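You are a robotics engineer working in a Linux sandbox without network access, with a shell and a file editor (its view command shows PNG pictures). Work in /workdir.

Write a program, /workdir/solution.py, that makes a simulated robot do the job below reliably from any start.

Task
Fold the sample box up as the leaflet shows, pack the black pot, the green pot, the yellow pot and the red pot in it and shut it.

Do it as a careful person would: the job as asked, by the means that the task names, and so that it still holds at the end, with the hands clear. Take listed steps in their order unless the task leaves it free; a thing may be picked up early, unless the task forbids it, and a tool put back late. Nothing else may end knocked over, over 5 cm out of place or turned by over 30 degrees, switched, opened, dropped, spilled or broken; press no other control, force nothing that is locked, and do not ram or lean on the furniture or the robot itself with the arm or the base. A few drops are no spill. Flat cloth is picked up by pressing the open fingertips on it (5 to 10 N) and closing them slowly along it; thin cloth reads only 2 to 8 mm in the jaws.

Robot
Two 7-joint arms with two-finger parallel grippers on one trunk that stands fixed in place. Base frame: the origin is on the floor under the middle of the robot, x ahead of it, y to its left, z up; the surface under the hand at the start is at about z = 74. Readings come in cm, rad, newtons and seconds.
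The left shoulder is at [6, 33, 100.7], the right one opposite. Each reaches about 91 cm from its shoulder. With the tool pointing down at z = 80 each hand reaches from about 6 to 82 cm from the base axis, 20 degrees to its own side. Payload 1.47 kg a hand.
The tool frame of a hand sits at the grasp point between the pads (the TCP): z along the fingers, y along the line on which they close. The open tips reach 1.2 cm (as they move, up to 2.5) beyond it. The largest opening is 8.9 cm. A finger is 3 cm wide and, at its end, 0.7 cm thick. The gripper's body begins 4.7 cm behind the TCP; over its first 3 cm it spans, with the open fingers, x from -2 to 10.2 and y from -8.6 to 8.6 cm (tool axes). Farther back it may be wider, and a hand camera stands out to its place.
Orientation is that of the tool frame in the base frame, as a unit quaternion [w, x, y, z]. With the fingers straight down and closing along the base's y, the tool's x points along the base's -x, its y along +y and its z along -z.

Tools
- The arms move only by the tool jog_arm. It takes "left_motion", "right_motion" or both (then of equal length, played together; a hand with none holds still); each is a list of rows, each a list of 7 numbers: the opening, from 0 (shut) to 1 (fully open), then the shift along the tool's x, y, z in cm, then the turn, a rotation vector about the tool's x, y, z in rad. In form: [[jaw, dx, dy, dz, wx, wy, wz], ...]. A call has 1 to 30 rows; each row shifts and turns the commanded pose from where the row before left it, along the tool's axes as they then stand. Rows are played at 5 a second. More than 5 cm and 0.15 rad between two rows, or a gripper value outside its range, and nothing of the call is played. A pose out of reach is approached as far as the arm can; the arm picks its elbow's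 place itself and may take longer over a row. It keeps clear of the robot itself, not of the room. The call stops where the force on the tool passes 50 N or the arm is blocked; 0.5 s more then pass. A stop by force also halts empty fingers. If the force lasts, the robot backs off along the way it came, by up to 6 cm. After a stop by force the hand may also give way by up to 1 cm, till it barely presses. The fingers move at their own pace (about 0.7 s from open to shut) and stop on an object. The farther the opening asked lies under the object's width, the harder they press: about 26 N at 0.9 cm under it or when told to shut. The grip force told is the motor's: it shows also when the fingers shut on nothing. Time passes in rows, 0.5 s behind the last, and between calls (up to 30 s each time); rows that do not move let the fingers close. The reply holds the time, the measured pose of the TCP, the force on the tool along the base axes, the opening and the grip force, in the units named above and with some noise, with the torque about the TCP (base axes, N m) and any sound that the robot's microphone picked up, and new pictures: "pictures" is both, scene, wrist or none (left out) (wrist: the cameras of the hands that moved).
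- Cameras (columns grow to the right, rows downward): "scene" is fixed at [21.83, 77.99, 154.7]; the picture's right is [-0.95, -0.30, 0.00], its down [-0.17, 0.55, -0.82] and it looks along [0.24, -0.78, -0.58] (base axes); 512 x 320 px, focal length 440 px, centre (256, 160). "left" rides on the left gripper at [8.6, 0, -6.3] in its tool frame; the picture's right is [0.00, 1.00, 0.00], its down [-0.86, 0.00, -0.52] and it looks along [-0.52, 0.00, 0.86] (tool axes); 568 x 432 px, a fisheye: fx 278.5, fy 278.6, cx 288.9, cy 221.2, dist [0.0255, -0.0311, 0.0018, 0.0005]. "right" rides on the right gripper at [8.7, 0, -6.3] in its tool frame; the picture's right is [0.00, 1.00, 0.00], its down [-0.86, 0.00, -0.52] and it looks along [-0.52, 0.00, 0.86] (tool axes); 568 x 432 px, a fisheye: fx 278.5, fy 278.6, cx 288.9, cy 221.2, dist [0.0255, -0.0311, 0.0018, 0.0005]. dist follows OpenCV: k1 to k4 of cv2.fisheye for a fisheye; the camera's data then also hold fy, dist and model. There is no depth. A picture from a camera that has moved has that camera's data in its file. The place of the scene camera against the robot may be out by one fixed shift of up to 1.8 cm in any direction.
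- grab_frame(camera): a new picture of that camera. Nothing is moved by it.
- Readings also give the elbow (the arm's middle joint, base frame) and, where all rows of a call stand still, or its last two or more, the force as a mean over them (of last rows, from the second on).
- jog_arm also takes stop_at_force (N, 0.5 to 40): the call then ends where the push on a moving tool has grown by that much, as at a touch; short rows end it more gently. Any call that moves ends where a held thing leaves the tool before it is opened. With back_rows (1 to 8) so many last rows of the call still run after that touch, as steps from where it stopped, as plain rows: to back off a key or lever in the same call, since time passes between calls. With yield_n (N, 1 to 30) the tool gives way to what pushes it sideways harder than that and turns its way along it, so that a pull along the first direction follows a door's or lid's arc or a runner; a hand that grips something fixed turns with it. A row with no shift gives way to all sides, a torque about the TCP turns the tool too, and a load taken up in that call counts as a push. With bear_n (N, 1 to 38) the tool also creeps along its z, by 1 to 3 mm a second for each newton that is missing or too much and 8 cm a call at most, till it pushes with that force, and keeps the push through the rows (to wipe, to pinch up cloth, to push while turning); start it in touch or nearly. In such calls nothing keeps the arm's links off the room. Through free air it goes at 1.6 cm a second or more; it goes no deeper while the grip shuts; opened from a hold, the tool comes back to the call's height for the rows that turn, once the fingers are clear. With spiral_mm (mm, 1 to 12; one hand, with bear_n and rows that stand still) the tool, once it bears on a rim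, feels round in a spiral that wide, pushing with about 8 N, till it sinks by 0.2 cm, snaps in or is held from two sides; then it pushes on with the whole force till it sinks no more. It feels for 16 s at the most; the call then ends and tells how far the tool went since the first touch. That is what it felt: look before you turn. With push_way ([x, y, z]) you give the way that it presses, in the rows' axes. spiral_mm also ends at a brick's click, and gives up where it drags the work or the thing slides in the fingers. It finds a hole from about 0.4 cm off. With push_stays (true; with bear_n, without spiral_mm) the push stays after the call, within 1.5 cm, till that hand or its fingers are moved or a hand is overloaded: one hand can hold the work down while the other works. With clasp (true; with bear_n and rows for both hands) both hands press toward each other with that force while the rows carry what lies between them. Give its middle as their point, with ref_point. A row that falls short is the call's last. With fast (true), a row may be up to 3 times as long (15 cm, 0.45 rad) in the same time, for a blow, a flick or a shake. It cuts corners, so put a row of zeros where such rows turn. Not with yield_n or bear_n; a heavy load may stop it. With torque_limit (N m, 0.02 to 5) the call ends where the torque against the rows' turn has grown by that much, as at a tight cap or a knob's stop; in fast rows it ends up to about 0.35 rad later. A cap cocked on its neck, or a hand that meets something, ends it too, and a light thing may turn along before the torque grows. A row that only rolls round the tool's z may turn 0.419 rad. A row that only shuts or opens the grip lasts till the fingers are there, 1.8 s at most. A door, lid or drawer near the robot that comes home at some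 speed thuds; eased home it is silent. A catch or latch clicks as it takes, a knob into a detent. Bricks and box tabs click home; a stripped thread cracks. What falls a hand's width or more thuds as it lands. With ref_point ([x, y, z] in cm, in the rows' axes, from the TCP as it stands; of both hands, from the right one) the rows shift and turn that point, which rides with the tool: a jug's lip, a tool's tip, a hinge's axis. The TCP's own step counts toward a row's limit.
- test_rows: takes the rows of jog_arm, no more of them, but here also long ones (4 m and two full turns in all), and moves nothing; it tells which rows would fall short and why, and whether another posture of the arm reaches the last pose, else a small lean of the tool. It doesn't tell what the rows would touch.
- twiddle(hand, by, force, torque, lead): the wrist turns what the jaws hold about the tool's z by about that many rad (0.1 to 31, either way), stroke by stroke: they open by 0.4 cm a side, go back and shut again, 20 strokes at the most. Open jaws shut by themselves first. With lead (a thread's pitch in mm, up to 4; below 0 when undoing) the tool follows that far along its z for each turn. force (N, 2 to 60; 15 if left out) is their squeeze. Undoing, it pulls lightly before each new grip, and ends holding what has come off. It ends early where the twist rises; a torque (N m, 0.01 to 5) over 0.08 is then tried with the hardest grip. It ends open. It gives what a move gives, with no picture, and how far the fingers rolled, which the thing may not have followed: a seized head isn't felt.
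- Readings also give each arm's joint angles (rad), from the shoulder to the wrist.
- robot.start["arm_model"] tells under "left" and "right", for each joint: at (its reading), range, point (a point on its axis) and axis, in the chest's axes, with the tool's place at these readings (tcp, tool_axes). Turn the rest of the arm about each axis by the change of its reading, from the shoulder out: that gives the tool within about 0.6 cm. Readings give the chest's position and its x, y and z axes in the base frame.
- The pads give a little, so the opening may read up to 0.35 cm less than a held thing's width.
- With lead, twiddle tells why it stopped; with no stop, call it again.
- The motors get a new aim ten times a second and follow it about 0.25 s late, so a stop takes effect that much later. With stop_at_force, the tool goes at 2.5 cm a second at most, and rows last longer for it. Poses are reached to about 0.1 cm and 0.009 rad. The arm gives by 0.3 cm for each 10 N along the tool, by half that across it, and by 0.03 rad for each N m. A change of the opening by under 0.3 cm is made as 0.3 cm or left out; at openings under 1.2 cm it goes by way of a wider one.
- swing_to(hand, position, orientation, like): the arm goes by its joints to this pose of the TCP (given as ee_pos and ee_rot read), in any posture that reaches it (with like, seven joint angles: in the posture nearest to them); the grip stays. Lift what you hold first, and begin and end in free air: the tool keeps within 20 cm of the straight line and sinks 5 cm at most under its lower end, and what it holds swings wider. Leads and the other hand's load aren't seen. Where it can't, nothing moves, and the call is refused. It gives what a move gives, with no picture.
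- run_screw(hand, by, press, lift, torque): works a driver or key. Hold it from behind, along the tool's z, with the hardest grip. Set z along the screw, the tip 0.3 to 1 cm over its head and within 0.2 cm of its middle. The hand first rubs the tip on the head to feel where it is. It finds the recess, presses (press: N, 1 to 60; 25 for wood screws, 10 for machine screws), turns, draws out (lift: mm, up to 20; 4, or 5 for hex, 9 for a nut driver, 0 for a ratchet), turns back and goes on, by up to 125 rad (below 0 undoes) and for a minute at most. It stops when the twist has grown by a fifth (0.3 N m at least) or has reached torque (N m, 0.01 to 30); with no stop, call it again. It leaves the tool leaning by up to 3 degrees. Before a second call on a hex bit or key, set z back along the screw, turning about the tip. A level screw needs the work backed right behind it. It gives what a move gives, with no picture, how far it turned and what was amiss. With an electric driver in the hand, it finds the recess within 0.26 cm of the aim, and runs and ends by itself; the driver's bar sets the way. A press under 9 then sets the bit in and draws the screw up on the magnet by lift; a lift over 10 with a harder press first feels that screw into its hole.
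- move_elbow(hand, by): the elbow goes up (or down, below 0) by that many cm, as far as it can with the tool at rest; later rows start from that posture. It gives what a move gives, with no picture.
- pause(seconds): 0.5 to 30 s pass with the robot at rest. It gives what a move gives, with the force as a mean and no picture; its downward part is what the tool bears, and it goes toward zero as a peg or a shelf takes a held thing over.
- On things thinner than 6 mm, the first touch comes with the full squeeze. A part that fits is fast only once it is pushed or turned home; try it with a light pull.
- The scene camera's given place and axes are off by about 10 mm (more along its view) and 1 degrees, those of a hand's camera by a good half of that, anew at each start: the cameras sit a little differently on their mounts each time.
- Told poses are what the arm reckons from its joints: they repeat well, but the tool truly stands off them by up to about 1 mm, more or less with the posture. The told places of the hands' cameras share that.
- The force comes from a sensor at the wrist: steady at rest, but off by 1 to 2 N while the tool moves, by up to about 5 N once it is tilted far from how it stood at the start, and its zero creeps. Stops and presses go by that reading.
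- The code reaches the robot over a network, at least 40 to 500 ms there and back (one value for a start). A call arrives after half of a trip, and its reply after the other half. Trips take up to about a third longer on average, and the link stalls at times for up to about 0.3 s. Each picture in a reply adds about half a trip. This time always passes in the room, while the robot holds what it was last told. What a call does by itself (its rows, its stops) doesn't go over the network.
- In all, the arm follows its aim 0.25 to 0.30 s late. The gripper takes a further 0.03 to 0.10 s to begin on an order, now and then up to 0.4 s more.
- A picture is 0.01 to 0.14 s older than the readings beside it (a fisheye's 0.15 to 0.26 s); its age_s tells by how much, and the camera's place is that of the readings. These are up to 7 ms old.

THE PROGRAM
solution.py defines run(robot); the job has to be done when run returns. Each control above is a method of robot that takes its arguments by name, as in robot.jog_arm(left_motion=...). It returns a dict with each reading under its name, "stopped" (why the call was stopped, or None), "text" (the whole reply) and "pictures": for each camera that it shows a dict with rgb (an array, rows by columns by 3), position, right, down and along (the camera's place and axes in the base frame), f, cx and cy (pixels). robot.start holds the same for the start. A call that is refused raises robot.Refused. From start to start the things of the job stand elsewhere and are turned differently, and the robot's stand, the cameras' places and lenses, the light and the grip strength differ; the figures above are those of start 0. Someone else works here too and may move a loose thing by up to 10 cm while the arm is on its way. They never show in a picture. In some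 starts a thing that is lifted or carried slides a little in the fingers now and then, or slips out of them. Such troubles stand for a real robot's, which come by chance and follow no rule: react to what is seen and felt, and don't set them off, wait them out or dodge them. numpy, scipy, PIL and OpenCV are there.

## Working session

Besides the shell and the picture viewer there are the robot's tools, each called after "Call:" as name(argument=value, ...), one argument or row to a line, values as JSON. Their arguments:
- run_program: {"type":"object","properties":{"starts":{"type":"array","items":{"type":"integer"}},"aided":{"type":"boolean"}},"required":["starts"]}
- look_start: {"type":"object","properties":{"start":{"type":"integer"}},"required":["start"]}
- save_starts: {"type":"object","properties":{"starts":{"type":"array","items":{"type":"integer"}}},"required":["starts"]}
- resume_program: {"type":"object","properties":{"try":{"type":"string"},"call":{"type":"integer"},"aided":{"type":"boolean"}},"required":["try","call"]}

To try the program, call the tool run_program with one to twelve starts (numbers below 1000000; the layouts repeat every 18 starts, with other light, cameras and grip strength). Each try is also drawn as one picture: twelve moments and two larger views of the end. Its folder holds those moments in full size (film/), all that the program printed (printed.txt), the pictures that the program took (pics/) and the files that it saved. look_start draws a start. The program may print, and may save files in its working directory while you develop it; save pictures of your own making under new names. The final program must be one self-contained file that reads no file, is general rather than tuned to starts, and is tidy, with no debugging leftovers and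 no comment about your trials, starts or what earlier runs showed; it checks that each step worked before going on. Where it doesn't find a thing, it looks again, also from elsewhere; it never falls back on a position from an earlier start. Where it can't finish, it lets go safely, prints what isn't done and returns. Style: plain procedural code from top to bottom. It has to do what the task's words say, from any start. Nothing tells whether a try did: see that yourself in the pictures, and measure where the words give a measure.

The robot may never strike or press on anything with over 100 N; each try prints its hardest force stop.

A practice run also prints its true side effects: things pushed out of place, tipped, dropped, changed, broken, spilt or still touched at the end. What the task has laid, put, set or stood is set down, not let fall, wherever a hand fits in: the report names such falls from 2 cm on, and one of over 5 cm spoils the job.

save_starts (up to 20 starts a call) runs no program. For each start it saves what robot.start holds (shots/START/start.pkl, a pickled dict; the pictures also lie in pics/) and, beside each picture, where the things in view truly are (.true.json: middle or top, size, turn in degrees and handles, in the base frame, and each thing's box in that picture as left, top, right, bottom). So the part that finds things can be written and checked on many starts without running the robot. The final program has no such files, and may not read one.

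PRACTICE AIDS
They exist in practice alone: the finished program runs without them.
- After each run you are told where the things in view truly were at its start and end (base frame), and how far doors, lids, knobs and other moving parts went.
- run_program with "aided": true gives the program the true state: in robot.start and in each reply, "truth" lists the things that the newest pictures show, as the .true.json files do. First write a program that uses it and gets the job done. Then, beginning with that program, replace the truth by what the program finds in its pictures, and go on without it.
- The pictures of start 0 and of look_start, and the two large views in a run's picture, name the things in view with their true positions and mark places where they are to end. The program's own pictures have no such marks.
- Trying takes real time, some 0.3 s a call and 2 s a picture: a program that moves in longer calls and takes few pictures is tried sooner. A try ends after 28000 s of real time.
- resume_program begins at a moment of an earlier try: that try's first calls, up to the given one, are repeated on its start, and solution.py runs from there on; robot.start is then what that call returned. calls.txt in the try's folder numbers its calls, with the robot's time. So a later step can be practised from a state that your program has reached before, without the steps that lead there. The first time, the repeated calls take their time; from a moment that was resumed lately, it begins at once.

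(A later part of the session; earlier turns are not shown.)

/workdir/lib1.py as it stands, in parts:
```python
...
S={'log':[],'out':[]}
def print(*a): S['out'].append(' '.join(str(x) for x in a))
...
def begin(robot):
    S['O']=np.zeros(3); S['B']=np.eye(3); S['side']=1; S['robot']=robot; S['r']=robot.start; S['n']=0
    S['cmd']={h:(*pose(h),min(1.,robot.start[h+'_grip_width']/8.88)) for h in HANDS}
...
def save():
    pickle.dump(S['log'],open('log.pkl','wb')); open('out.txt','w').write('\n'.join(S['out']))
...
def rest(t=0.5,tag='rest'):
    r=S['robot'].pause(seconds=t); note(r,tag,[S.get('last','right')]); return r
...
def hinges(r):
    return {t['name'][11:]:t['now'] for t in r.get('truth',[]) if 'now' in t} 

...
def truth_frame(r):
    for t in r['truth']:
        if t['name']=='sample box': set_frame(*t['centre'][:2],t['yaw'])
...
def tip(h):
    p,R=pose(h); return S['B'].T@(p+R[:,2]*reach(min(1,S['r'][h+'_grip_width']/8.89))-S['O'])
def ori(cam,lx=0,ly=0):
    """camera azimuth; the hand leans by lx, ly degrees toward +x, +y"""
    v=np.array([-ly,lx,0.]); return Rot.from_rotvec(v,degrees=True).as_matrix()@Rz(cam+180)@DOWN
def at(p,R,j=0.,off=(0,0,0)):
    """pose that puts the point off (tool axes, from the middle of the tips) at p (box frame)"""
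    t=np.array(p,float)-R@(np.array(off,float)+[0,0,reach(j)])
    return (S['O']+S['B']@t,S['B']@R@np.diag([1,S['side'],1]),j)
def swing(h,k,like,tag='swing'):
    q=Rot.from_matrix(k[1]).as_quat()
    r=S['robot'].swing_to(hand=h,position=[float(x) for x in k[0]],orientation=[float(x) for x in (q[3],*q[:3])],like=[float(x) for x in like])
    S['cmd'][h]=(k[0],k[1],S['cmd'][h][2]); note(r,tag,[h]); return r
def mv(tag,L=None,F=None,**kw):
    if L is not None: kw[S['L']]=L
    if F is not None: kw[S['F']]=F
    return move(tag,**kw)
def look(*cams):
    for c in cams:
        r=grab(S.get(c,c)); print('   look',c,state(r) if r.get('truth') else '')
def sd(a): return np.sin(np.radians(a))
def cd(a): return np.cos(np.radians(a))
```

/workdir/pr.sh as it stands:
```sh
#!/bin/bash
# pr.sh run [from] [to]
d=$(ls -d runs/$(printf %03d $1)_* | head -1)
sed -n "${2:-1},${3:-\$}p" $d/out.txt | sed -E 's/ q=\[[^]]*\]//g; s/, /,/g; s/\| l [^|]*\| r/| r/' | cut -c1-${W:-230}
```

Call:
run_program(
  starts=[6],
)

```text
start 6: the program crashed; ended at 0 s after 0 calls; force stops 0; side effects: none; picture: runs/005_start6/film.png
truly, at the start (base frame, cm): sample box middle [43.3, 0.1, 74.1], turned 0.0 degrees; black pot middle [64.6, 12.4, 75.2], turned 44.0 degrees; sample box inside top [43.3, 0.3, 74.3], turned 0.0 degrees; green pot middle [66.7, -5.2, 75.2], turned 45.0 degrees; yellow pot middle [63.0, -26.1, 75.2], turned 1.0 degrees; red pot middle [66.8, -14.3, 75.2], turned 59.0 degrees; sample box inner wall middle [43.3, -16.9, 74.1], turned to -0.0 degrees (shut 90.0, open 0.0); sample box wall top middle [43.3, -14.0, 74.1], turned to -0.0 degrees (shut 90.0, open 0.0); sample box front wall middle [43.3, -11.1, 74.1], turned to -0.0 degrees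 (shut 90.0, open 0.0); sample box left front ear middle [32.6, -11.1, 74.1], turned to -0.0 degrees (shut 90.0, open 0.0); sample box right front ear middle [54.0, -11.2, 74.1], turned to -0.0 degrees (shut 90.0, open 0.0); sample box left back ear middle [32.6, 11.3, 74.1], turned to 0.0 degrees (shut 90.0, open 0.0); sample box back wall middle [43.3, 11.3, 74.1], turned to -0.0 degrees (shut 90.0, open 0.0); sample box left lid wing middle [33.7, 22.4, 74.1], turned to 0.0 degrees (shut 90.0, open 0.0); sample box lid middle [43.4, 22.0, 74.1], turned to 0.0 degrees (shut 90.0, open 0.0); sample box left side middle [32.6, 0.1, 74.1], turned to -0.0 degrees (shut 90.0, open 0.0)
truly, at the end (base frame, cm): sample box middle [43.3, 0.1, 74.1], turned 0.0 degrees; black pot middle [64.6, 12.4, 75.2], turned 44.0 degrees; sample box inside top [43.3, 0.3, 74.3], turned 0.0 degrees; green pot middle [66.7, -5.2, 75.2], turned 45.0 degrees; yellow pot middle [63.0, -26.1, 75.2], turned 1.0 degrees; red pot middle [66.8, -14.3, 75.2], turned 59.0 degrees; sample box inner wall middle [43.3, -16.9, 74.1], turned to -0.0 degrees (shut 90.0, open 0.0); sample box wall top middle [43.3, -14.0, 74.1], turned to -0.0 degrees (shut 90.0, open 0.0); sample box front wall middle [43.3, -11.1, 74.1], turned to -0.0 degrees (shut 90.0, open 0.0); sample box left front ear middle [32.6, -11.1, 74.1], turned to -0.0 degrees (shut 90.0, open 0.0); sample box right front ear middle [54.0, -11.2, 74.1], turned to -0.0 degrees (shut 90.0, open 0.0); sample box left back ear middle [32.6, 11.3, 74.1], turned to 0.0 degrees (shut 90.0, open 0.0); sample box back wall middle [43.3, 11.3, 74.1], turned to -0.0 degrees (shut 90.0, open 0.0); sample box left lid wing middle [33.7, 22.4,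 74.1], turned to 0.0 degrees (shut 90.0, open 0.0); sample box lid middle [43.4, 22.0, 74.1], turned to 0.0 degrees (shut 90.0, open 0.0); sample box left side middle [32.6, 0.1, 74.1], turned to -0.0 degrees (shut 90.0, open 0.0)
truly, parts that move: sample box inner wall turns from 90 (shut) to 0 (open) degrees: -0 at the start, -0 to -0 on the way, -0 at the end; sample box wall top turns from 90 (shut) to 0 (open) degrees: -0 at the start, -0 to -0 on the way, -0 at the end; sample box front wall turns from 90 (shut) to 0 (open) degrees: -0 at the start, -0 to -0 on the way, -0 at the end; sample box left front ear turns from 90 (shut) to 0 (open) degrees: -0 at the start, -0 to -0 on the way, -0 at the end; sample box right front ear turns from 90 (shut) to 0 (open) degrees: -0 at the start, -0 to -0 on the way, -0 at the end; sample box left back ear turns from 90 (shut) to 0 (open) degrees: 0 at the start, 0 to 0 on the way, 0 at the end; sample box back wall turns from 90 (shut) to 0 (open) degrees: -0 at the start, -0 to -0 on the way, -0 at the end; sample box left lid wing turns from 90 (shut) to 0 (open) degrees: 0 at the start, 0 to 0 on the way, 0 at the end
Traceback (most recent call last):
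  File "solution.py", line 111, in run
    begin(robot); truth_frame(robot.start); L,F=S['L'],S['F']
                  ~~~~~~~~~~~^^^^^^^^^^^^^
  File "solution.py", line 84, in truth_frame
    for t in r['truth']:
             ~^^^^^^^^^
KeyError: 'truth'
```

```bash
cd /workdir; ./pr.sh 5 | grep -E 'RES|##'; ./pr.sh 5 | tail -12
```

```text
(no output)
```

Call:
run_program(
  starts=[6],
  aided=true,
)

```text
start 6: the program ran to its end; ended at 133 s after 78 calls; force stops 0; side effects: none; picture: runs/006_start6/film.png
truly, at the start (base frame, cm): sample box middle [43.3, 0.1, 74.1], turned 0.0 degrees; black pot middle [64.6, 12.4, 75.2], turned 44.0 degrees; sample box inside top [43.3, 0.3, 74.3], turned 0.0 degrees; green pot middle [66.7, -5.2, 75.2], turned 45.0 degrees; yellow pot middle [63.0, -26.1, 75.2], turned 1.0 degrees; red pot middle [66.8, -14.3, 75.2], turned 59.0 degrees; sample box inner wall middle [43.3, -16.9, 74.1], turned to -0.0 degrees (shut 90.0, open 0.0); sample box wall top middle [43.3, -14.0, 74.1], turned to -0.0 degrees (shut 90.0, open 0.0); sample box front wall middle [43.3, -11.1, 74.1], turned to -0.0 degrees (shut 90.0, open 0.0); sample box left front ear middle [32.6, -11.1, 74.1], turned to -0.0 degrees (shut 90.0, open 0.0); sample box right front ear middle [54.0, -11.2, 74.1], turned to -0.0 degrees (shut 90.0, open 0.0); sample box left back ear middle [32.6, 11.3, 74.1], turned to 0.0 degrees (shut 90.0, open 0.0); sample box back wall middle [43.3, 11.3, 74.1], turned to -0.0 degrees (shut 90.0, open 0.0); sample box left lid wing middle [33.7, 22.4, 74.1], turned to 0.0 degrees (shut 90.0, open 0.0); sample box lid middle [43.4, 22.0, 74.1], turned to 0.0 degrees (shut 90.0, open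 0.0); sample box left side middle [32.6, 0.1, 74.1], turned to -0.0 degrees (shut 90.0, open 0.0)
truly, at the end (base frame, cm): sample box middle [43.3, 0.1, 74.1], turned 0.0 degrees; black pot middle [64.6, 12.4, 75.2], turned 44.0 degrees; sample box inside top [43.3, 0.3, 74.3], turned 0.0 degrees; green pot middle [66.7, -5.2, 75.2], turned 45.0 degrees; yellow pot middle [63.0, -26.1, 75.2], turned 1.0 degrees; sample box inner wall middle [43.3, -16.9, 74.1], turned to -0.0 degrees (shut 90.0, open 0.0); sample box wall top middle [43.3, -14.0, 74.1], turned to -0.0 degrees (shut 90.0, open 0.0); sample box front wall middle [43.3, -11.1, 74.1], turned to -0.0 degrees (shut 90.0, open 0.0); sample box right front ear middle [54.0, -11.2, 74.1], turned to -0.0 degrees (shut 90.0, open 0.0); sample box left front ear middle [32.6, -11.1, 74.1], turned to -0.0 degrees (shut 90.0, open 0.0); sample box lid middle [43.4, 22.0, 74.1], turned to 0.0 degrees (shut 90.0, open 0.0); sample box lid flap middle [43.4, 32.3, 74.1], turned to 0.0 degrees (shut 90.0, open 0.0); sample box left lid wing middle [33.7, 22.4, 74.1], turned to 0.0 degrees (shut 90.0, open 0.0); sample box right lid wing middle [53.1, 22.3, 74.1], turned to 0.0 degrees (shut 90.0, open 0.0); sample box back wall middle [43.3, 11.3, 74.1], turned to -0.0 degrees (shut 90.0, open 0.0); sample box left back ear middle [32.6, 11.3, 74.1], turned to 0.0 degrees (shut 90.0, open 0.0)
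truly, parts that move: sample box inner wall turns from 90 (shut) to 0 (open) degrees: -0 at the start, -0 to -0 on the way, -0 at the end; sample box wall top turns from 90 (shut) to 0 (open) degrees: -0 at the start, -0 to -0 on the way, -0 at the end; sample box front wall turns from 90 (shut) to 0 (open) degrees: -0 at the start, -0 to -0 on the way, -0 at the end; sample box left front ear turns from 90 (shut) to 0 (open) degrees: -0 at the start, -0 to -0 on the way, -0 at the end; sample box right front ear turns from 90 (shut) to 0 (open) degrees: -0 at the start, -0 to -0 on the way, -0 at the end; sample box left back ear turns from 90 (shut) to 0 (open) degrees: 0 at the start, 0 to 0 on the way, 0 at the end; sample box back wall turns from 90 (shut) to 0 (open) degrees: -0 at the start, -0 to -0 on the way, -0 at the end; sample box left lid wing turns from 90 (shut) to 0 (open) degrees: 0 at the start, 0 to 0 on the way, 0 at the end
```

```bash
cd /workdir; ./pr.sh 6 | grep -E 'RES|##'; ./pr.sh 6 | tail -8
```

```text
RES 0 0 0 0.004 [ 0.     0.003 -1.   ] [-0.1,0.3,0.7]
RES 0 5 0 0.044 [ 0.001  0.089 -0.996] [0.2,-0.3,0.5]
RES 0 10 0 0.081 [ 0.002  0.173 -0.985] [0.0,0.0,0.6]
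RES 0 20 0 0.161 [ 0.002  0.341 -0.94 ] [0.3,0.2,0.6]
RES 0 30 0 0.21 [ 0.002  0.499 -0.867] [-0.3,-0.2,0.5]
RES 0 45 0 0.356 [-0.001  0.709 -0.705] [-0.3,0.2,0.6]
RES 0 55 0 0.609 [ 0.002  0.817 -0.577] [0.0,0.7,-0.3]
RES 0 0 0 0.004 [ 0.    -0.003 -1.   ] [0.1,0.0,0.9]
RES 0 0 -5 0.123 [-0.086 -0.001 -0.996] [0.5,-0.3,0.9]
RES 0 0 -10 0.259 [-0.169 -0.    -0.986] [0.0,-0.1,0.9]
RES 0 0 -20 0.511 [-0.341 -0.005 -0.94 ] [0.5,-0.2,0.9]
RES 0 0 -30 0.762 [-0.5    0.002 -0.866] [0.3,-0.5,1.3]
RES 0 0 -45 1.07 [-0.707 -0.    -0.707] [0.7,-0.8,0.7]
RES 0 0 10 0.262 [ 0.175  0.003 -0.985] [0.1,0.1,1.0]
RES 0 0 20 0.499 [ 0.339  0.001 -0.941] [0.4,0.0,1.0]
RES 0 0 30 0.762 [ 0.5    0.003 -0.866] [0.0,0.6,1.0]
RES 0 0 45 1.057 [ 0.71   0.002 -0.704] [0.2,0.4,1.0]
RES 0 30 30 0.919 [ 0.478  0.478 -0.737] [-0.6,0.6,0.6]
RES 0 30 -30 0.932 [-0.477  0.475 -0.739] [0.0,-0.3,0.5]
RES 1 0 0 0.025 [ 0.003 -0.    -1.   ] [0.2,-0.2,0.9]
RES 1 5 0 0.012 [ 0.     0.085 -0.996] [-0.6,-0.1,1.8]
RES 1 10 0 0.039 [ 0.     0.172 -0.985] [-0.4,-0.1,1.4]
RES 1 20 0 0.13 [-0.001  0.344 -0.939] [-0.4,0.4,1.7]
RES 1 30 0 0.216 [-0.     0.495 -0.869] [-0.2,-0.7,1.6]
RES 1 45 0 0.429 [ 0.002  0.705 -0.71 ] [-0.6,-0.2,1.5]
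73 t=124.7 over | r tip=[1.14,-30.0,4.06] e=[-0.01,0.0,0.04] 0.3 F=[0.1,0.2,0.1] w=8.89
74 t=127.6 touch | r tip=[1.23,-29.97,2.42] e=[0.08,0.03,0.0] 0.3 F=[-0.2,-0.7,1.6] w=8.93 STOP row 11 (right hand): the force on the tool changed by as much as was 
RES 1 30 0 0.216 [-0.     0.495 -0.869] [-0.2,-0.7,1.6]
75 t=128.5 up | r tip=[1.07,-29.95,4.66] e=[-0.08,0.05,-0.06] 0.2 F=[-0.5,0.3,0.3] w=8.89
76 t=129.6 over | r tip=[1.82,-29.99,4.95] e=[-0.04,0.01,0.01] 0.2 F=[0.3,0.5,-0.5] w=8.89
77 t=132.1 touch | r tip=[1.86,-29.98,3.56] e=[-0.0,0.02,0.0] 0.3 F=[-0.6,-0.2,1.5] w=8.89 STOP row 9 (right hand): the force on the tool changed by as much as was a
RES 1 45 0 0.429 [ 0.002  0.705 -0.71 ] [-0.6,-0.2,1.5]
78 t=133.0 up | r tip=[1.8,-30.0,5.59] e=[-0.06,0.0,-0.05] 0.3 F=[0.2,0.1,-0.6] w=8.89
```

```bash
cd /workdir; cat lib1.py > solution.py; cat >> solution.py <<'EOF'
def run(robot):
  try:
    begin(robot); truth_frame(robot.start); L,F=S['L'],S['F']
    swing(L,at([0,14,25],ori(90),1),[-0.2,0.1,0.6,2.0,0,1.0,1.6]); swing(F,at([10,-14,25],ori(0),1),[0.2,0.1,0.4,2.0,0,1.0,0.6])
    RH=ori(90,0,20); R=ori(0); o=(-1.5,0,0)
    mv('over',L=at([0,11,1.5],RH,1),F=at([14.5,-3,2],R,0,o))
    mv('touch',L=at([0,11,-.5],RH,1),step=.2,stop_at_force=3)
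    mv('bear',L=[S['cmd'][L]]*5,bear_n=12,push_stays=True,pictures='wrist')
    mv('touch',F=at([14.5,-3,-1],R,0,o),step=.2,stop_at_force=3)
    z=tip(F)[2]+.05
    mv('up',F=at([14.5,-3,z],R,0,o))
    mv('edge',F=at([12.,-3,z],R,0,o),step=.1,stop_at_force=3)
    x=tip(F)[0]-1.5
    for a in (5,10,20,30,40,50):
        mv(f'arc{a}',F=at([x-5*(1-cd(a))-.08-.004*a,-3,z+5*sd(a)],R,0,o),step=.3)
        rest(); look('L')
    for xx in (10.3,9.3,8.3):
        mv('sweep',F=at([xx,-3,3.2],R,0,o),step=.5); rest(); look('L')
    mv('back',F=at([13,-3,3.2],R,0,o),step=.5); look('L'); rest(3); look('L')
    for xx in (7.3,6.3,5.3,4.3):
        mv('sweep',F=at([xx,-3,2.7],R,0,o),step=.5); rest(); look('L')
        mv('back',F=at([12,-3,2.7],R,0,o),step=.5); look('L'); rest(3); look('L')
  finally: save()
EOF
```

```text
(no output)
```

Call:
run_program(
  starts=[6],
  aided=true,
)

```text
start 6: the program ran to its end; ended at 104 s after 67 calls; force stops 0; side effects: sb box back is still touched; picture: runs/007_start6/film.png
truly, at the start (base frame, cm): sample box middle [43.3, 0.1, 74.1], turned 0.0 degrees; black pot middle [64.6, 12.4, 75.2], turned 44.0 degrees; sample box inside top [43.3, 0.3, 74.3], turned 0.0 degrees; green pot middle [66.7, -5.2, 75.2], turned 45.0 degrees; yellow pot middle [63.0, -26.1, 75.2], turned 1.0 degrees; red pot middle [66.8, -14.3, 75.2], turned 59.0 degrees; sample box inner wall middle [43.3, -16.9, 74.1], turned to -0.0 degrees (shut 90.0, open 0.0); sample box wall top middle [43.3, -14.0, 74.1], turned to -0.0 degrees (shut 90.0, open 0.0); sample box front wall middle [43.3, -11.1, 74.1], turned to -0.0 degrees (shut 90.0, open 0.0); sample box left front ear middle [32.6, -11.1, 74.1], turned to -0.0 degrees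 (shut 90.0, open 0.0); sample box right front ear middle [54.0, -11.2, 74.1], turned to -0.0 degrees (shut 90.0, open 0.0); sample box left back ear middle [32.6, 11.3, 74.1], turned to 0.0 degrees (shut 90.0, open 0.0); sample box back wall middle [43.3, 11.3, 74.1], turned to -0.0 degrees (shut 90.0, open 0.0); sample box left lid wing middle [33.7, 22.4, 74.1], turned to 0.0 degrees (shut 90.0, open 0.0); sample box lid middle [43.4, 22.0, 74.1], turned to 0.0 degrees (shut 90.0, open 0.0); sample box left side middle [32.6, 0.1, 74.1], turned to -0.0 degrees (shut 90.0, open 0.0)
truly, at the end (base frame, cm): sample box middle [43.3, 0.0, 74.1], turned 0.0 degrees; black pot middle [64.6, 12.4, 75.2], turned 44.0 degrees; sample box inside top [43.3, 0.2, 74.3], turned 0.0 degrees; green pot middle [66.7, -5.2, 75.2], turned 45.0 degrees; yellow pot middle [63.0, -26.1, 75.2], turned 1.0 degrees; red pot middle [66.8, -14.3, 75.2], turned 59.0 degrees; sample box back wall middle [43.4, 11.3, 74.1], turned to -0.0 degrees (shut 90.0, open 0.0); sample box right side middle [54.0, 0.0, 74.2], turned to 0.5 degrees (shut 90.0, open 0.0); sample box right front ear middle [53.9, -11.3, 74.2], turned to -0.0 degrees (shut 90.0, open 0.0); sample box lid middle [43.5, 22.0, 74.2], turned to 0.2 degrees (shut 90.0, open 0.0); sample box left back ear middle [32.7, 11.3, 74.2], turned to 0.2 degrees (shut 90.0, open 0.0); sample box right back ear middle [54.1, 11.1, 74.2], turned to 0.1 degrees (shut 90.0, open 0.0); sample box left lid wing middle [33.8, 22.4, 74.2], turned to 0.0 degrees (shut 90.0, open 0.0); sample box right lid wing middle [53.1, 22.2, 74.2], turned to 0.0 degrees (shut 90.0, open 0.0); sample box left side middle [32.6, 0.1, 74.2], turned to 0.0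 degrees (shut 90.0, open 0.0); sample box front wall middle [43.2, -11.2, 74.2], turned to -0.0 degrees (shut 90.0, open 0.0)
truly, parts that move: sample box inner wall turns from 90 (shut) to 0 (open) degrees: -0 at the start, -0 to -0 on the way, -0 at the end; sample box wall top turns from 90 (shut) to 0 (open) degrees: -0 at the start, -0 to -0 on the way, -0 at the end; sample box front wall turns from 90 (shut) to 0 (open) degrees: -0 at the start, -0 to -0 on the way, -0 at the end; sample box left front ear turns from 90 (shut) to 0 (open) degrees: -0 at the start, -0 to -0 on the way, -0 at the end; sample box right front ear turns from 90 (shut) to 0 (open) degrees: -0 at the start, -0 to -0 on the way, -0 at the end; sample box left back ear turns from 90 (shut) to 0 (open) degrees: 0 at the start, 0 to 0.2 on the way, 0.2 at the end; sample box back wall turns from 90 (shut) to 0 (open) degrees: -0 at the start, -0 to -0 on the way, -0 at the end; sample box left lid wing turns from 90 (shut) to 0 (open) degrees: 0 at the start, 0 to 0 on the way, 0 at the end
```

```bash
cd /workdir; W=110 ./pr.sh 7 6 | grep -v -E 'arc|sweep'
```

```text
6 t=18.5 touch | r tip=[15.92,-2.97,-0.01] e=[-0.08,0.03,0.0] 0.0 F=[0.2,0.4,0.1] w=0.0 STOP row 12 (right han
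7 t=19.4 up | r tip=[15.92,-2.96,0.0] e=[-0.08,0.04,-0.04] 0.1 F=[-0.1,0.1,0.3] w=0.0
8 t=23.3 edge | r tip=[14.66,-2.97,0.05] e=[0.0,0.03,0.01] 0.2 F=[0.4,0.4,0.3] w=0.0 STOP row 16 (right hand):
10 t=25.6 rest | r tip=[14.56,-2.97,0.45] e=[0.01,0.03,-0.03] 0.1 F=[-0.1,0.1,0.5] w=0.0
   look L  box=[0.0,0.0,0.1],0.0,0
12 t=28.2 rest | r tip=[14.52,-2.98,0.95] e=[0.05,0.02,0.04] 0.1 F=[-0.1,0.0,0.1] w=0.0
   look L  box=[0.0,0.0,0.1],0.0,0
14 t=30.9 rest | r tip=[14.27,-2.92,1.72] e=[0.07,0.08,-0.03] 0.1 F=[0.1,-0.2,0.1] w=0.0
   look L  box=[0.0,0.0,0.1],0.0,0
16 t=33.6 rest | r tip=[13.84,-2.93,2.5] e=[0.04,0.07,-0.04] 0.1 F=[0.4,0.2,0.3] w=0.0
   look L  box=[0.0,0.0,0.1],0.0,0
18 t=36.4 rest | r tip=[13.3,-2.93,3.24] e=[0.04,0.07,-0.01] 0.1 F=[0.2,-0.2,0.5] w=0.0
   look L  box=[0.0,0.0,0.1],0.0,0
20 t=39.3 rest | r tip=[12.63,-2.94,3.81] e=[0.03,0.06,-0.06] 0.1 F=[0.5,-0.3,0.6] w=0.0
   look L  box=[0.0,0.0,0.1],0.0,0
22 t=42.1 rest | r tip=[11.81,-2.96,3.2] e=[0.01,0.04,0.0] 0.1 F=[0.4,-0.2,0.5] w=0.0
   look L  box=[0.0,0.0,0.1],0.0,0
24 t=44.6 rest | r tip=[10.84,-3.01,3.22] e=[0.04,-0.01,0.02] 0.1 F=[0.3,-0.3,0.8] w=0.0
   look L  box=[0.0,0.0,0.1],0.0,0
26 t=47.2 rest | r tip=[9.78,-3.0,3.21] e=[-0.02,0.0,0.01] 0.1 F=[0.3,0.2,0.4] w=0.0
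   look L  box=[0.0,0.0,0.1],0.0,0
27 t=50.2 back | r tip=[14.52,-2.96,3.17] e=[0.02,0.04,-0.03] 0.0 F=[0.2,0.2,0.1] w=0.0
   look L  box=[0.0,0.0,0.1],0.0,0
28 t=54.1 rest | r tip=[14.51,-2.92,3.19] e=[0.01,0.08,-0.01] 0.1 F=[0.4,0.1,0.0] w=0.0
   look L  box=[0.0,0.0,0.1],0.0,0
30 t=58.7 rest | r tip=[8.78,-2.96,2.74] e=[-0.02,0.04,0.04] 0.1 F=[0.3,-0.2,0.8] w=0.0
   look L  box=[0.0,-0.1,0.1],0.0,0
31 t=61.7 back | r tip=[13.52,-3.03,2.76] e=[0.02,-0.03,0.06] 0.0 F=[0.3,-0.3,0.9] w=0.0
   look L  box=[0.0,-0.1,0.1],0.0,0
32 t=65.6 rest | r tip=[13.49,-3.01,2.76] e=[-0.01,-0.01,0.06] 0.1 F=[0.3,-0.5,1.0] w=0.0
   look L  box=[0.0,-0.1,0.1],0.0,0
34 t=70.2 rest | r tip=[7.72,-2.98,2.74] e=[-0.08,0.02,0.04] 0.1 F=[0.1,0.1,0.6] w=0.0
   look L  box=[0.0,-0.1,0.1],0.0,0
35 t=73.5 back | r tip=[13.48,-2.97,2.69] e=[-0.02,0.03,-0.01] 0.0 F=[0.3,-0.1,0.8] w=0.0
   look L  box=[0.0,-0.1,0.1],0.0,0
36 t=77.5 rest | r tip=[13.46,-2.95,2.71] e=[-0.04,0.05,0.01] 0.1 F=[0.3,-0.2,0.4] w=0.0
   look L  box=[0.0,-0.1,0.1],0.0,0
38 t=82.4 rest | r tip=[6.75,-2.99,2.67] e=[-0.05,0.01,-0.03] 0.1 F=[0.7,-0.3,0.6] w=0.0
   look L  box=[0.0,-0.1,0.1],0.0,0
39 t=86.2 back | r tip=[13.54,-2.96,2.72] e=[0.04,0.04,0.02] 0.0 F=[0.3,0.1,0.7] w=0.0
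   look L  box=[0.0,-0.1,0.1],0.0,0
40 t=90.2 rest | r tip=[13.51,-2.94,2.72] e=[0.01,0.06,0.02] 0.1 F=[0.3,0.1,0.9] w=0.0
   look L  box=[0.0,-0.1,0.1],0.0,0
42 t=95.5 rest | r tip=[5.8,-2.99,2.7] e=[0.0,0.01,0.0] 0.1 F=[0.1,0.0,0.6] w=0.0
   look L  box=[0.0,-0.1,0.1],0.0,0
43 t=99.7 back | r tip=[13.49,-3.03,2.7] e=[-0.01,-0.03,0.0] 0.0 F=[0.1,-0.2,0.5] w=0.0
   look L  box=[0.0,-0.1,0.1],0.0,0
44 t=103.6 rest | r tip=[13.46,-3.0,2.72] e=[-0.04,0.0,0.02] 0.1 F=[0.2,-0.1,0.6] w=0.0
   look L  box=[0.0,-0.1,0.1],0.0,0
```

```bash
cd /workdir; cat lib1.py > solution.py; cat >> solution.py <<'EOF'
def run(robot):
  try:
    begin(robot); truth_frame(robot.start); L,F=S['L'],S['F']
    swing(L,at([0,14,25],ori(90),1),[-0.2,0.1,0.6,2.0,0,1.0,1.6]); swing(F,at([10,-14,25],ori(0),1),[0.2,0.1,0.4,2.0,0,1.0,0.6])
    RH=ori(90,0,20); R=ori(0); o=(-1.5,0,0)
    mv('over',L=at([0,9.5,1.5],RH,1),F=at([14.5,-3,2],R,0,o))
    mv('touch',L=at([0,9.5,-.5],RH,1),step=.2,stop_at_force=3)
    mv('bear',L=[S['cmd'][L]]*5,bear_n=20,push_stays=True,pictures='wrist')
    mv('touch',F=at([14.5,-3,-1],R,0,o),step=.2,stop_at_force=3)
    z=tip(F)[2]+.03
    mv('up',F=at([14.5,-3,z],R,0,o))
    mv('edge',F=at([12.,-3,z],R,0,o),step=.1,stop_at_force=3)
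    x=tip(F)[0]-1.5
    for d in (.1,.2,.3):
        mv(f'pre{d}',F=[at([x-d,-3,z],R,0,o)]*3)
    for a in (2,5,10,20,30,40,50):
        mv(f'arc{a}',F=[at([x-5*(1-cd(a))-.3-.002*a,-3,z+5*sd(a)],R,0,o)]*3,step=.3)
        look('L')
    for xx in (10.3,9.3,8.3):
        mv('sweep',F=[at([xx,-3,3.2],R,0,o)]*3,step=.5); look('L')
    mv('back',F=at([13,-3,3.2],R,0,o),step=.5); look('L'); rest(3); look('L')
    for xx in (7.3,6.3,5.3,4.3):
        mv('sweep',F=[at([xx,-3,2.7],R,0,o)]*3,step=.5); look('L')
        mv('back',F=at([12,-3,2.7],R,0,o),step=.5); look('L'); rest(3); look('L')
  finally: save()
EOF
```

```text
(no output)
```

Call:
run_program(
  starts=[6],
  aided=true,
)

```text
start 6: the program ran to its end; ended at 99 s after 59 calls; force stops 0; side effects: sb box back is still touched; picture: runs/008_start6/film.png
truly, at the start (base frame, cm): sample box middle [43.3, 0.1, 74.1], turned 0.0 degrees; black pot middle [64.6, 12.4, 75.2], turned 44.0 degrees; sample box inside top [43.3, 0.3, 74.3], turned 0.0 degrees; green pot middle [66.7, -5.2, 75.2], turned 45.0 degrees; yellow pot middle [63.0, -26.1, 75.2], turned 1.0 degrees; red pot middle [66.8, -14.3, 75.2], turned 59.0 degrees; sample box inner wall middle [43.3, -16.9, 74.1], turned to -0.0 degrees (shut 90.0, open 0.0); sample box wall top middle [43.3, -14.0, 74.1], turned to -0.0 degrees (shut 90.0, open 0.0); sample box front wall middle [43.3, -11.1, 74.1], turned to -0.0 degrees (shut 90.0, open 0.0); sample box left front ear middle [32.6, -11.1, 74.1], turned to -0.0 degrees (shut 90.0, open 0.0); sample box right front ear middle [54.0, -11.2, 74.1], turned to -0.0 degrees (shut 90.0, open 0.0); sample box left back ear middle [32.6, 11.3, 74.1], turned to 0.0 degrees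 (shut 90.0, open 0.0); sample box back wall middle [43.3, 11.3, 74.1], turned to -0.0 degrees (shut 90.0, open 0.0); sample box left lid wing middle [33.7, 22.4, 74.1], turned to 0.0 degrees (shut 90.0, open 0.0); sample box lid middle [43.4, 22.0, 74.1], turned to 0.0 degrees (shut 90.0, open 0.0); sample box left side middle [32.6, 0.1, 74.1], turned to -0.0 degrees (shut 90.0, open 0.0)
truly, at the end (base frame, cm): sample box middle [43.0, -0.2, 74.1], turned -2.0 degrees; black pot middle [64.6, 12.4, 75.2], turned 44.0 degrees; sample box inside top [43.0, 0.0, 74.3], turned -2.0 degrees; green pot middle [66.7, -5.2, 75.2], turned 45.0 degrees; yellow pot middle [63.0, -26.1, 75.2], turned 1.0 degrees; red pot middle [66.8, -14.3, 75.2], turned 59.0 degrees; sample box back wall middle [43.3, 11.1, 74.1], turned to 0.0 degrees (shut 90.0, open 0.0); sample box right side middle [53.7, -0.5, 74.2], turned to 0.0 degrees (shut 90.0, open 0.0); sample box right front ear middle [53.4, -11.7, 74.2], turned to -0.1 degrees (shut 90.0, open 0.0); sample box right back ear middle [54.0, 10.7, 74.2], turned to 0.5 degrees (shut 90.0, open 0.0); sample box left back ear middle [32.6, 11.3, 74.2], turned to 0.4 degrees (shut 90.0, open 0.0); sample box lid middle [43.6, 21.8, 74.2], turned to 0.1 degrees (shut 90.0, open 0.0); sample box left side middle [32.3, 0.2, 74.2], turned to 0.1 degrees (shut 90.0, open 0.0); sample box right lid wing middle [53.3, 21.8, 74.2], turned to 0.0 degrees (shut 90.0, open 0.0); sample box left lid wing middle [34.0, 22.4, 74.2], turned to 0.1 degrees (shut 90.0, open 0.0); sample box front wall middle [42.7, -11.4, 74.2], turned to -0.0 degrees (shut 90.0, open 0.0)
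truly, parts that move: sample box inner wall turns from 90 (shut) to 0 (open) degrees: -0 at the start, -0 to -0 on the way, -0 at the end; sample box wall top turns from 90 (shut) to 0 (open) degrees: -0 at the start, -0 to -0 on the way, 0 at the end; sample box front wall turns from 90 (shut) to 0 (open) degrees: -0 at the start, -0.1 to -0 on the way, -0 at the end; sample box left front ear turns from 90 (shut) to 0 (open) degrees: -0 at the start, -0 to -0 on the way, -0 at the end; sample box right front ear turns from 90 (shut) to 0 (open) degrees: -0 at the start, -0.1 to -0 on the way, -0.1 at the end; sample box left back ear turns from 90 (shut) to 0 (open) degrees: 0 at the start, 0 to 8 on the way, 0.4 at the end; sample box back wall turns from 90 (shut) to 0 (open) degrees: -0 at the start, -0 to 8.5 on the way, 0 at the end; sample box left lid wing turns from 90 (shut) to 0 (open) degrees: 0 at the start, 0 to 0.1 on the way, 0.1 at the end
```

```bash
cd /workdir; W=110 ./pr.sh 8 8 | grep -v rest
```

```text
8 t=23.6 edge | r tip=[14.73,-3.03,0.11] e=[0.0,-0.03,0.07] 0.2 F=[1.5,0.1,0.3] w=0.0 STOP row 17 (right hand)
9 t=24.9 pre0.1 | r tip=[14.74,-3.02,0.06] e=[0.1,-0.02,0.02] 0.3 F=[2.7,0.1,0.6] w=0.0
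10 t=26.2 pre0.2 | r tip=[14.72,-3.03,0.11] e=[0.18,-0.03,0.07] 0.4 F=[4.1,-0.3,0.2] w=0.0
11 t=27.5 pre0.3 | r tip=[14.7,-3.06,0.11] e=[0.26,-0.06,0.07] 0.5 F=[5.1,-0.4,0.5] w=0.0
12 t=28.8 arc2 | r tip=[14.68,-3.09,0.28] e=[0.25,-0.09,0.07] 0.5 F=[5.2,-0.3,-0.1] w=0.0
   look L sR=1 box=[0.0,0.0,0.2],0.0,1
13 t=30.4 arc5 | r tip=[14.64,-3.12,0.47] e=[0.23,-0.12,-0.01] 0.5 F=[5.4,-1.2,-0.4] w=0.0
   look L sR=2 eRB=1 eLB=1 bw=1 box=[0.0,0.0,0.3],0.0,1
14 t=32.2 arc10 | r tip=[14.62,-3.12,0.9] e=[0.28,-0.12,-0.01] 0.5 F=[5.3,-1.0,-0.1] w=0.0
   look L sR=3 eRB=3 eLB=3 bw=3 box=[-0.1,0.0,0.6],-1.0,3
15 t=34.1 arc20 | r tip=[14.48,-3.19,1.76] e=[0.37,-0.19,0.01] 0.7 F=[7.3,-0.9,-0.1] w=0.0
   look L sR=6 eRB=5 eLB=6 bw=6 box=[-0.2,-0.1,1.0],-1.0,6
16 t=36.1 arc30 | r tip=[14.25,-3.28,2.6] e=[0.52,-0.27,0.06] 0.9 F=[9.3,-1.9,-1.0] w=0.0
   look L sR=9 eRB=8 eLB=8 bw=8 box=[-0.3,-0.1,1.4],-2.0,8
17 t=38.1 arc40 | r tip=[13.21,-2.99,3.2] e=[0.03,0.01,-0.05] 0.2 F=[0.5,-0.1,0.2] w=0.0
   look L  box=[-0.4,-0.2,0.2],-2.0,0
18 t=40.1 arc50 | r tip=[12.55,-2.98,3.86] e=[0.01,0.02,-0.01] 0.2 F=[0.7,0.0,0.7] w=0.0
   look L  box=[-0.4,-0.2,0.2],-2.0,0
19 t=42.1 sweep | r tip=[11.85,-3.02,3.25] e=[0.05,-0.02,0.05] 0.2 F=[0.0,0.1,0.6] w=0.0
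   look L  box=[-0.4,-0.2,0.2],-2.0,0
20 t=43.9 sweep | r tip=[10.82,-2.94,3.2] e=[0.02,0.06,0.0] 0.2 F=[0.2,-0.1,0.6] w=0.0
   look L  box=[-0.4,-0.2,0.2],-2.0,0
21 t=45.6 sweep | r tip=[9.83,-2.99,3.22] e=[0.03,0.01,0.02] 0.2 F=[0.4,0.2,0.1] w=0.0
   look L  box=[-0.4,-0.2,0.2],-2.0,0
22 t=48.6 back | r tip=[14.53,-3.0,3.14] e=[0.03,0.0,-0.06] 0.2 F=[0.7,0.2,0.7] w=0.0
   look L  box=[-0.4,-0.2,0.2],-2.0,0
   look L  box=[-0.4,-0.2,0.2],-2.0,0
24 t=56.3 sweep | r tip=[8.73,-2.97,2.7] e=[-0.07,0.03,0.0] 0.2 F=[0.1,0.0,0.9] w=0.0
   look L  box=[-0.3,-0.2,0.1],-2.0,0
25 t=59.3 back | r tip=[13.46,-2.98,2.73] e=[-0.04,0.02,0.03] 0.2 F=[0.2,0.1,0.6] w=0.0
   look L  box=[-0.3,-0.2,0.1],-2.0,0
   look L  box=[-0.3,-0.2,0.1],-2.0,0
27 t=67.0 sweep | r tip=[7.66,-2.92,2.75] e=[-0.14,0.08,0.05] 0.1 F=[0.3,0.0,0.8] w=0.0
   look L  box=[-0.3,-0.2,0.1],-2.0,0
28 t=70.4 back | r tip=[13.48,-3.05,2.71] e=[-0.02,-0.05,0.01] 0.2 F=[-0.1,-0.3,0.9] w=0.0
   look L  box=[-0.3,-0.2,0.1],-2.0,0
   look L  box=[-0.3,-0.2,0.1],-2.0,0
30 t=78.5 sweep | r tip=[6.71,-2.95,2.71] e=[-0.09,0.05,0.01] 0.2 F=[0.2,-0.3,0.6] w=0.0
   look L  box=[-0.3,-0.2,0.1],-2.0,0
31 t=82.2 back | r tip=[13.44,-3.0,2.67] e=[-0.06,0.0,-0.03] 0.2 F=[0.4,0.1,0.8] w=0.0
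   look L  box=[-0.3,-0.2,0.1],-2.0,0
   look L  box=[-0.3,-0.3,0.1],-2.0,0
33 t=90.8 sweep | r tip=[5.78,-2.97,2.72] e=[-0.02,0.03,0.02] 0.2 F=[0.6,-0.2,0.5] w=0.0
   look L  box=[-0.3,-0.3,0.1],-2.0,0
34 t=94.9 back | r tip=[13.45,-2.97,2.71] e=[-0.05,0.03,0.01] 0.2 F=[0.3,-0.5,0.6] w=0.0
   look L  box=[-0.3,-0.3,0.1],-2.0,0
   look L  box=[-0.3,-0.3,0.1],-2.0,0
```

```bash
cd /workdir; sed -i 's/at(\[0,9.5,/at([0,4,/g; s/for a in (2,5,10,20,30,40,50)/for a in (5,10,20,30,40,50)/' solution.py
```

```text
(no output)
```

Call:
run_program(
  starts=[6],
  aided=true,
)

```text
start 6: the program ran to its end; ended at 98 s after 57 calls; force stops 0; side effects: sb box is still touched; picture: runs/009_start6/film.png
truly, at the start (base frame, cm): sample box middle [43.3, 0.1, 74.1], turned 0.0 degrees; black pot middle [64.6, 12.4, 75.2], turned 44.0 degrees; sample box inside top [43.3, 0.3, 74.3], turned 0.0 degrees; green pot middle [66.7, -5.2, 75.2], turned 45.0 degrees; yellow pot middle [63.0, -26.1, 75.2], turned 1.0 degrees; red pot middle [66.8, -14.3, 75.2], turned 59.0 degrees; sample box inner wall middle [43.3, -16.9, 74.1], turned to -0.0 degrees (shut 90.0, open 0.0); sample box wall top middle [43.3, -14.0, 74.1], turned to -0.0 degrees (shut 90.0, open 0.0); sample box front wall middle [43.3, -11.1, 74.1], turned to -0.0 degrees (shut 90.0, open 0.0); sample box left front ear middle [32.6, -11.1, 74.1], turned to -0.0 degrees (shut 90.0, open 0.0); sample box right front ear middle [54.0, -11.2, 74.1], turned to -0.0 degrees (shut 90.0, open 0.0); sample box left back ear middle [32.6, 11.3, 74.1], turned to 0.0 degrees (shut 90.0, open 0.0); sample box back wall middle [43.3, 11.3, 74.1], turned to -0.0 degrees (shut 90.0, open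 0.0); sample box left lid wing middle [33.7, 22.4, 74.1], turned to 0.0 degrees (shut 90.0, open 0.0); sample box lid middle [43.4, 22.0, 74.1], turned to 0.0 degrees (shut 90.0, open 0.0); sample box left side middle [32.6, 0.1, 74.1], turned to -0.0 degrees (shut 90.0, open 0.0)
truly, at the end (base frame, cm): sample box middle [43.3, -0.1, 74.1], turned 0.0 degrees; black pot middle [64.6, 12.4, 75.2], turned 44.0 degrees; sample box inside top [43.3, 0.1, 74.3], turned 0.0 degrees; green pot middle [66.7, -5.2, 75.2], turned 45.0 degrees; yellow pot middle [63.0, -26.1, 75.2], turned 1.0 degrees; red pot middle [66.8, -14.3, 75.2], turned 59.0 degrees; sample box right side middle [54.1, -0.2, 74.2], turned to 0.3 degrees (shut 90.0, open 0.0); sample box back wall middle [43.4, 11.2, 74.1], turned to 0.1 degrees (shut 90.0, open 0.0); sample box right front ear middle [54.0, -11.4, 74.2], turned to -0.0 degrees (shut 90.0, open 0.0); sample box left side middle [32.6, 0.0, 74.2], turned to 0.1 degrees (shut 90.0, open 0.0); sample box right back ear middle [54.1, 11.0, 74.2], turned to 0.1 degrees (shut 90.0, open 0.0); sample box left back ear middle [32.7, 11.2, 74.2], turned to 0.1 degrees (shut 90.0, open 0.0); sample box front wall middle [43.3, -11.3, 74.2], turned to -0.0 degrees (shut 90.0, open 0.0); sample box lid middle [43.5, 21.9, 74.2], turned to -0.1 degrees (shut 90.0, open 0.0); sample box wall top middle [43.2, -14.2, 74.2], turned to -0.0 degrees (shut 90.0, open 0.0); sample box left front ear middle [32.5, -11.2, 74.2], turned to -0.0 degrees (shut 90.0, open 0.0)
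truly, parts that move: sample box inner wall turns from 90 (shut) to 0 (open) degrees: -0 at the start, -0 to -0 on the way, -0 at the end; sample box wall top turns from 90 (shut) to 0 (open) degrees: -0 at the start, -0 to -0 on the way, -0 at the end; sample box front wall turns from 90 (shut) to 0 (open) degrees: -0 at the start, -0 to -0 on the way, -0 at the end; sample box left front ear turns from 90 (shut) to 0 (open) degrees: -0 at the start, -0 to -0 on the way, -0 at the end; sample box right front ear turns from 90 (shut) to 0 (open) degrees: -0 at the start, -0 to -0 on the way, -0 at the end; sample box left back ear turns from 90 (shut) to 0 (open) degrees: 0 at the start, 0 to 0.1 on the way, 0.1 at the end; sample box back wall turns from 90 (shut) to 0 (open) degrees: -0 at the start, -0 to 0.1 on the way, 0.1 at the end; sample box left lid wing turns from 90 (shut) to 0 (open) degrees: 0 at the start, 0 to 0 on the way, 0 at the end
```

```bash
cd /workdir; W=110 ./pr.sh 9 8 | grep -v rest
```

```text
8 t=23.6 edge | r tip=[14.74,-3.0,0.05] e=[0.0,0.01,-0.01] 0.3 F=[1.3,0.0,0.9] w=0.0 STOP row 16 (right hand):
9 t=24.9 pre0.1 | r tip=[14.74,-3.01,0.03] e=[0.09,0.0,-0.03] 0.3 F=[1.4,0.1,0.5] w=0.0
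10 t=26.2 pre0.2 | r tip=[14.73,-3.02,0.08] e=[0.17,-0.02,0.02] 0.6 F=[4.6,1.1,0.3] w=0.0
11 t=27.5 pre0.3 | r tip=[14.72,-3.04,0.08] e=[0.26,-0.04,0.02] 0.5 F=[4.5,0.6,0.3] w=0.0
12 t=29.1 arc5 | r tip=[14.7,-3.09,0.45] e=[0.27,-0.08,-0.05] 0.7 F=[5.6,-0.2,-0.9] w=0.0
   look L sR=4 box=[0.0,-0.1,0.1],0.0,0
13 t=30.9 arc10 | r tip=[14.34,-3.06,0.94] e=[-0.01,-0.05,0.01] 0.3 F=[0.4,0.1,0.4] w=0.0
   look L  box=[0.0,-0.1,0.1],0.0,0
14 t=32.8 arc20 | r tip=[14.12,-3.01,1.72] e=[0.01,0.0,-0.05] 0.3 F=[0.4,0.0,0.2] w=0.0
   look L  box=[0.0,-0.1,0.1],0.0,0
15 t=34.8 arc30 | r tip=[13.7,-3.01,2.51] e=[-0.02,0.0,-0.05] 0.3 F=[0.3,0.1,0.5] w=0.0
   look L  box=[0.0,-0.1,0.1],0.0,0
16 t=36.8 arc40 | r tip=[13.18,-2.99,3.21] e=[-0.02,0.02,-0.06] 0.3 F=[0.4,-0.2,0.4] w=0.0
   look L  box=[0.0,-0.1,0.1],0.0,0
17 t=38.8 arc50 | r tip=[12.6,-3.02,3.89] e=[0.04,-0.01,-0.0] 0.3 F=[0.4,-0.1,0.6] w=0.0
   look L  box=[0.0,-0.1,0.1],0.0,0
18 t=40.8 sweep | r tip=[11.8,-3.03,3.19] e=[-0.01,-0.02,-0.01] 0.3 F=[0.3,0.1,0.4] w=0.0
   look L  box=[0.0,-0.1,0.1],0.0,0
19 t=42.6 sweep | r tip=[10.82,-3.04,3.15] e=[0.01,-0.03,-0.05] 0.3 F=[0.2,-0.2,0.7] w=0.0
   look L  box=[0.0,-0.1,0.1],0.0,0
20 t=44.4 sweep | r tip=[9.84,-3.08,3.16] e=[0.03,-0.07,-0.04] 0.3 F=[0.5,0.2,0.4] w=0.0
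   look L  box=[0.0,-0.1,0.1],0.0,0
21 t=47.4 back | r tip=[14.49,-3.0,3.17] e=[-0.02,0.01,-0.03] 0.3 F=[0.4,-0.2,0.7] w=0.0
   look L  box=[0.0,-0.1,0.1],0.0,0
   look L  box=[0.0,-0.1,0.1],0.0,0
23 t=55.1 sweep | r tip=[8.75,-3.01,2.71] e=[-0.06,0.0,0.01] 0.3 F=[-0.1,0.2,0.9] w=0.0
   look L  box=[0.0,-0.1,0.1],0.0,0
24 t=58.1 back | r tip=[13.47,-3.04,2.65] e=[-0.04,-0.03,-0.05] 0.3 F=[0.2,0.0,1.1] w=0.0
   look L  box=[0.0,-0.1,0.1],0.0,0
   look L  box=[0.0,-0.1,0.1],0.0,0
26 t=65.8 sweep | r tip=[7.75,-3.01,2.67] e=[-0.06,0.0,-0.03] 0.3 F=[0.2,-0.2,0.7] w=0.0
   look L  box=[0.0,-0.1,0.1],0.0,0
27 t=69.2 back | r tip=[13.48,-2.99,2.7] e=[-0.03,0.02,0.0] 0.3 F=[0.2,-0.5,0.7] w=0.0
   look L  box=[0.0,-0.1,0.1],0.0,0
   look L  box=[0.0,-0.1,0.1],0.0,0
29 t=77.3 sweep | r tip=[6.8,-3.03,2.67] e=[-0.01,-0.02,-0.03] 0.3 F=[0.5,0.0,0.5] w=0.0
   look L  box=[0.0,-0.1,0.1],0.0,0
30 t=81.1 back | r tip=[13.51,-3.12,2.65] e=[0.0,-0.11,-0.05] 0.3 F=[0.6,-0.1,0.6] w=0.0
   look L  box=[0.0,-0.2,0.1],0.0,0
   look L  box=[0.0,-0.2,0.1],0.0,0
32 t=89.6 sweep | r tip=[5.82,-3.04,2.71] e=[0.01,-0.03,0.01] 0.3 F=[0.6,0.1,0.8] w=0.0
   look L  box=[0.0,-0.2,0.1],0.0,0
33 t=93.8 back | r tip=[13.44,-3.05,2.64] e=[-0.07,-0.04,-0.06] 0.3 F=[-0.1,-0.1,0.2] w=0.0
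   look L  box=[0.0,-0.2,0.1],0.0,0
   look L  box=[0.0,-0.2,0.1],0.0,0
```

```bash
cd /workdir; cat lib1.py > solution.py; cat >> solution.py <<'EOF'
def run(robot):
  try:
    begin(robot); truth_frame(robot.start); L,F=S['L'],S['F']
    swing(L,at([0,14,25],ori(90),1),[-0.2,0.1,0.6,2.0,0,1.0,1.6]); swing(F,at([10,-14,25],ori(0),1),[0.2,0.1,0.4,2.0,0,1.0,0.6])
    RH=ori(90,-10,15); R=ori(0); o=(-1.5,0,0)
    mv('over',L=at([-1,1,2.5],RH,0),F=at([14.5,0,2],R,0,o))
    mv('touch',L=at([-1,1,-.5],RH,0),step=.2,stop_at_force=3)
    mv('bear',L=[S['cmd'][L]]*5,bear_n=25,push_stays=True,pictures='wrist')
    mv('touch',F=at([14.5,0,-1],R,0,o),step=.2,stop_at_force=3)
    z0=tip(F)[2]
    for dz,pre in ((0,.3),(-.15,.3),(0,.55),(-.15,.55),(-.2,.8)):
        z=z0+dz
        print('VARIANT',dz,pre)
        mv('out',F=[at([14.5,0,3],R,0,o),at([14.,0,z0+.03],R,0,o)])
        mv('edge',F=at([12.,0,z0+.03],R,0,o),step=.1,stop_at_force=3)
        x=tip(F)[0]-1.5
        mv(f'pre',F=[at([x,0,z],R,0,o)]+[at([x-pre,0,z],R,0,o)]*3)
        mv(f'arc',F=[at([x-5*(1-cd(a))-pre*cd(a),0,z0+(5-pre)*sd(a)],R,0,o) for a in (4,8,12,16,20,25,30,35,40,45,45,45)])
        look('L')
        if hinges(S['log'][-1][1]).get('right side',0)>20: break
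    for xx in (10.3,9.3,8.3):
        mv('sweep',F=[at([xx,0,3.2],R,0,o)]*3,step=.5); look('L')
    mv('back',F=at([14,0,3.2],R,0,o),step=.5); look('L'); rest(3); look('L')
    for xx in (7.3,6.3,5.3,4.3):
        mv('sweep',F=[at([xx,0,2.7],R,0,o)]*3,step=.5); look('L')
        mv('back',F=at([13,0,2.7],R,0,o),step=.5); look('L'); rest(3); look('L')
  finally: save()
EOF
```

```text
(no output)
```

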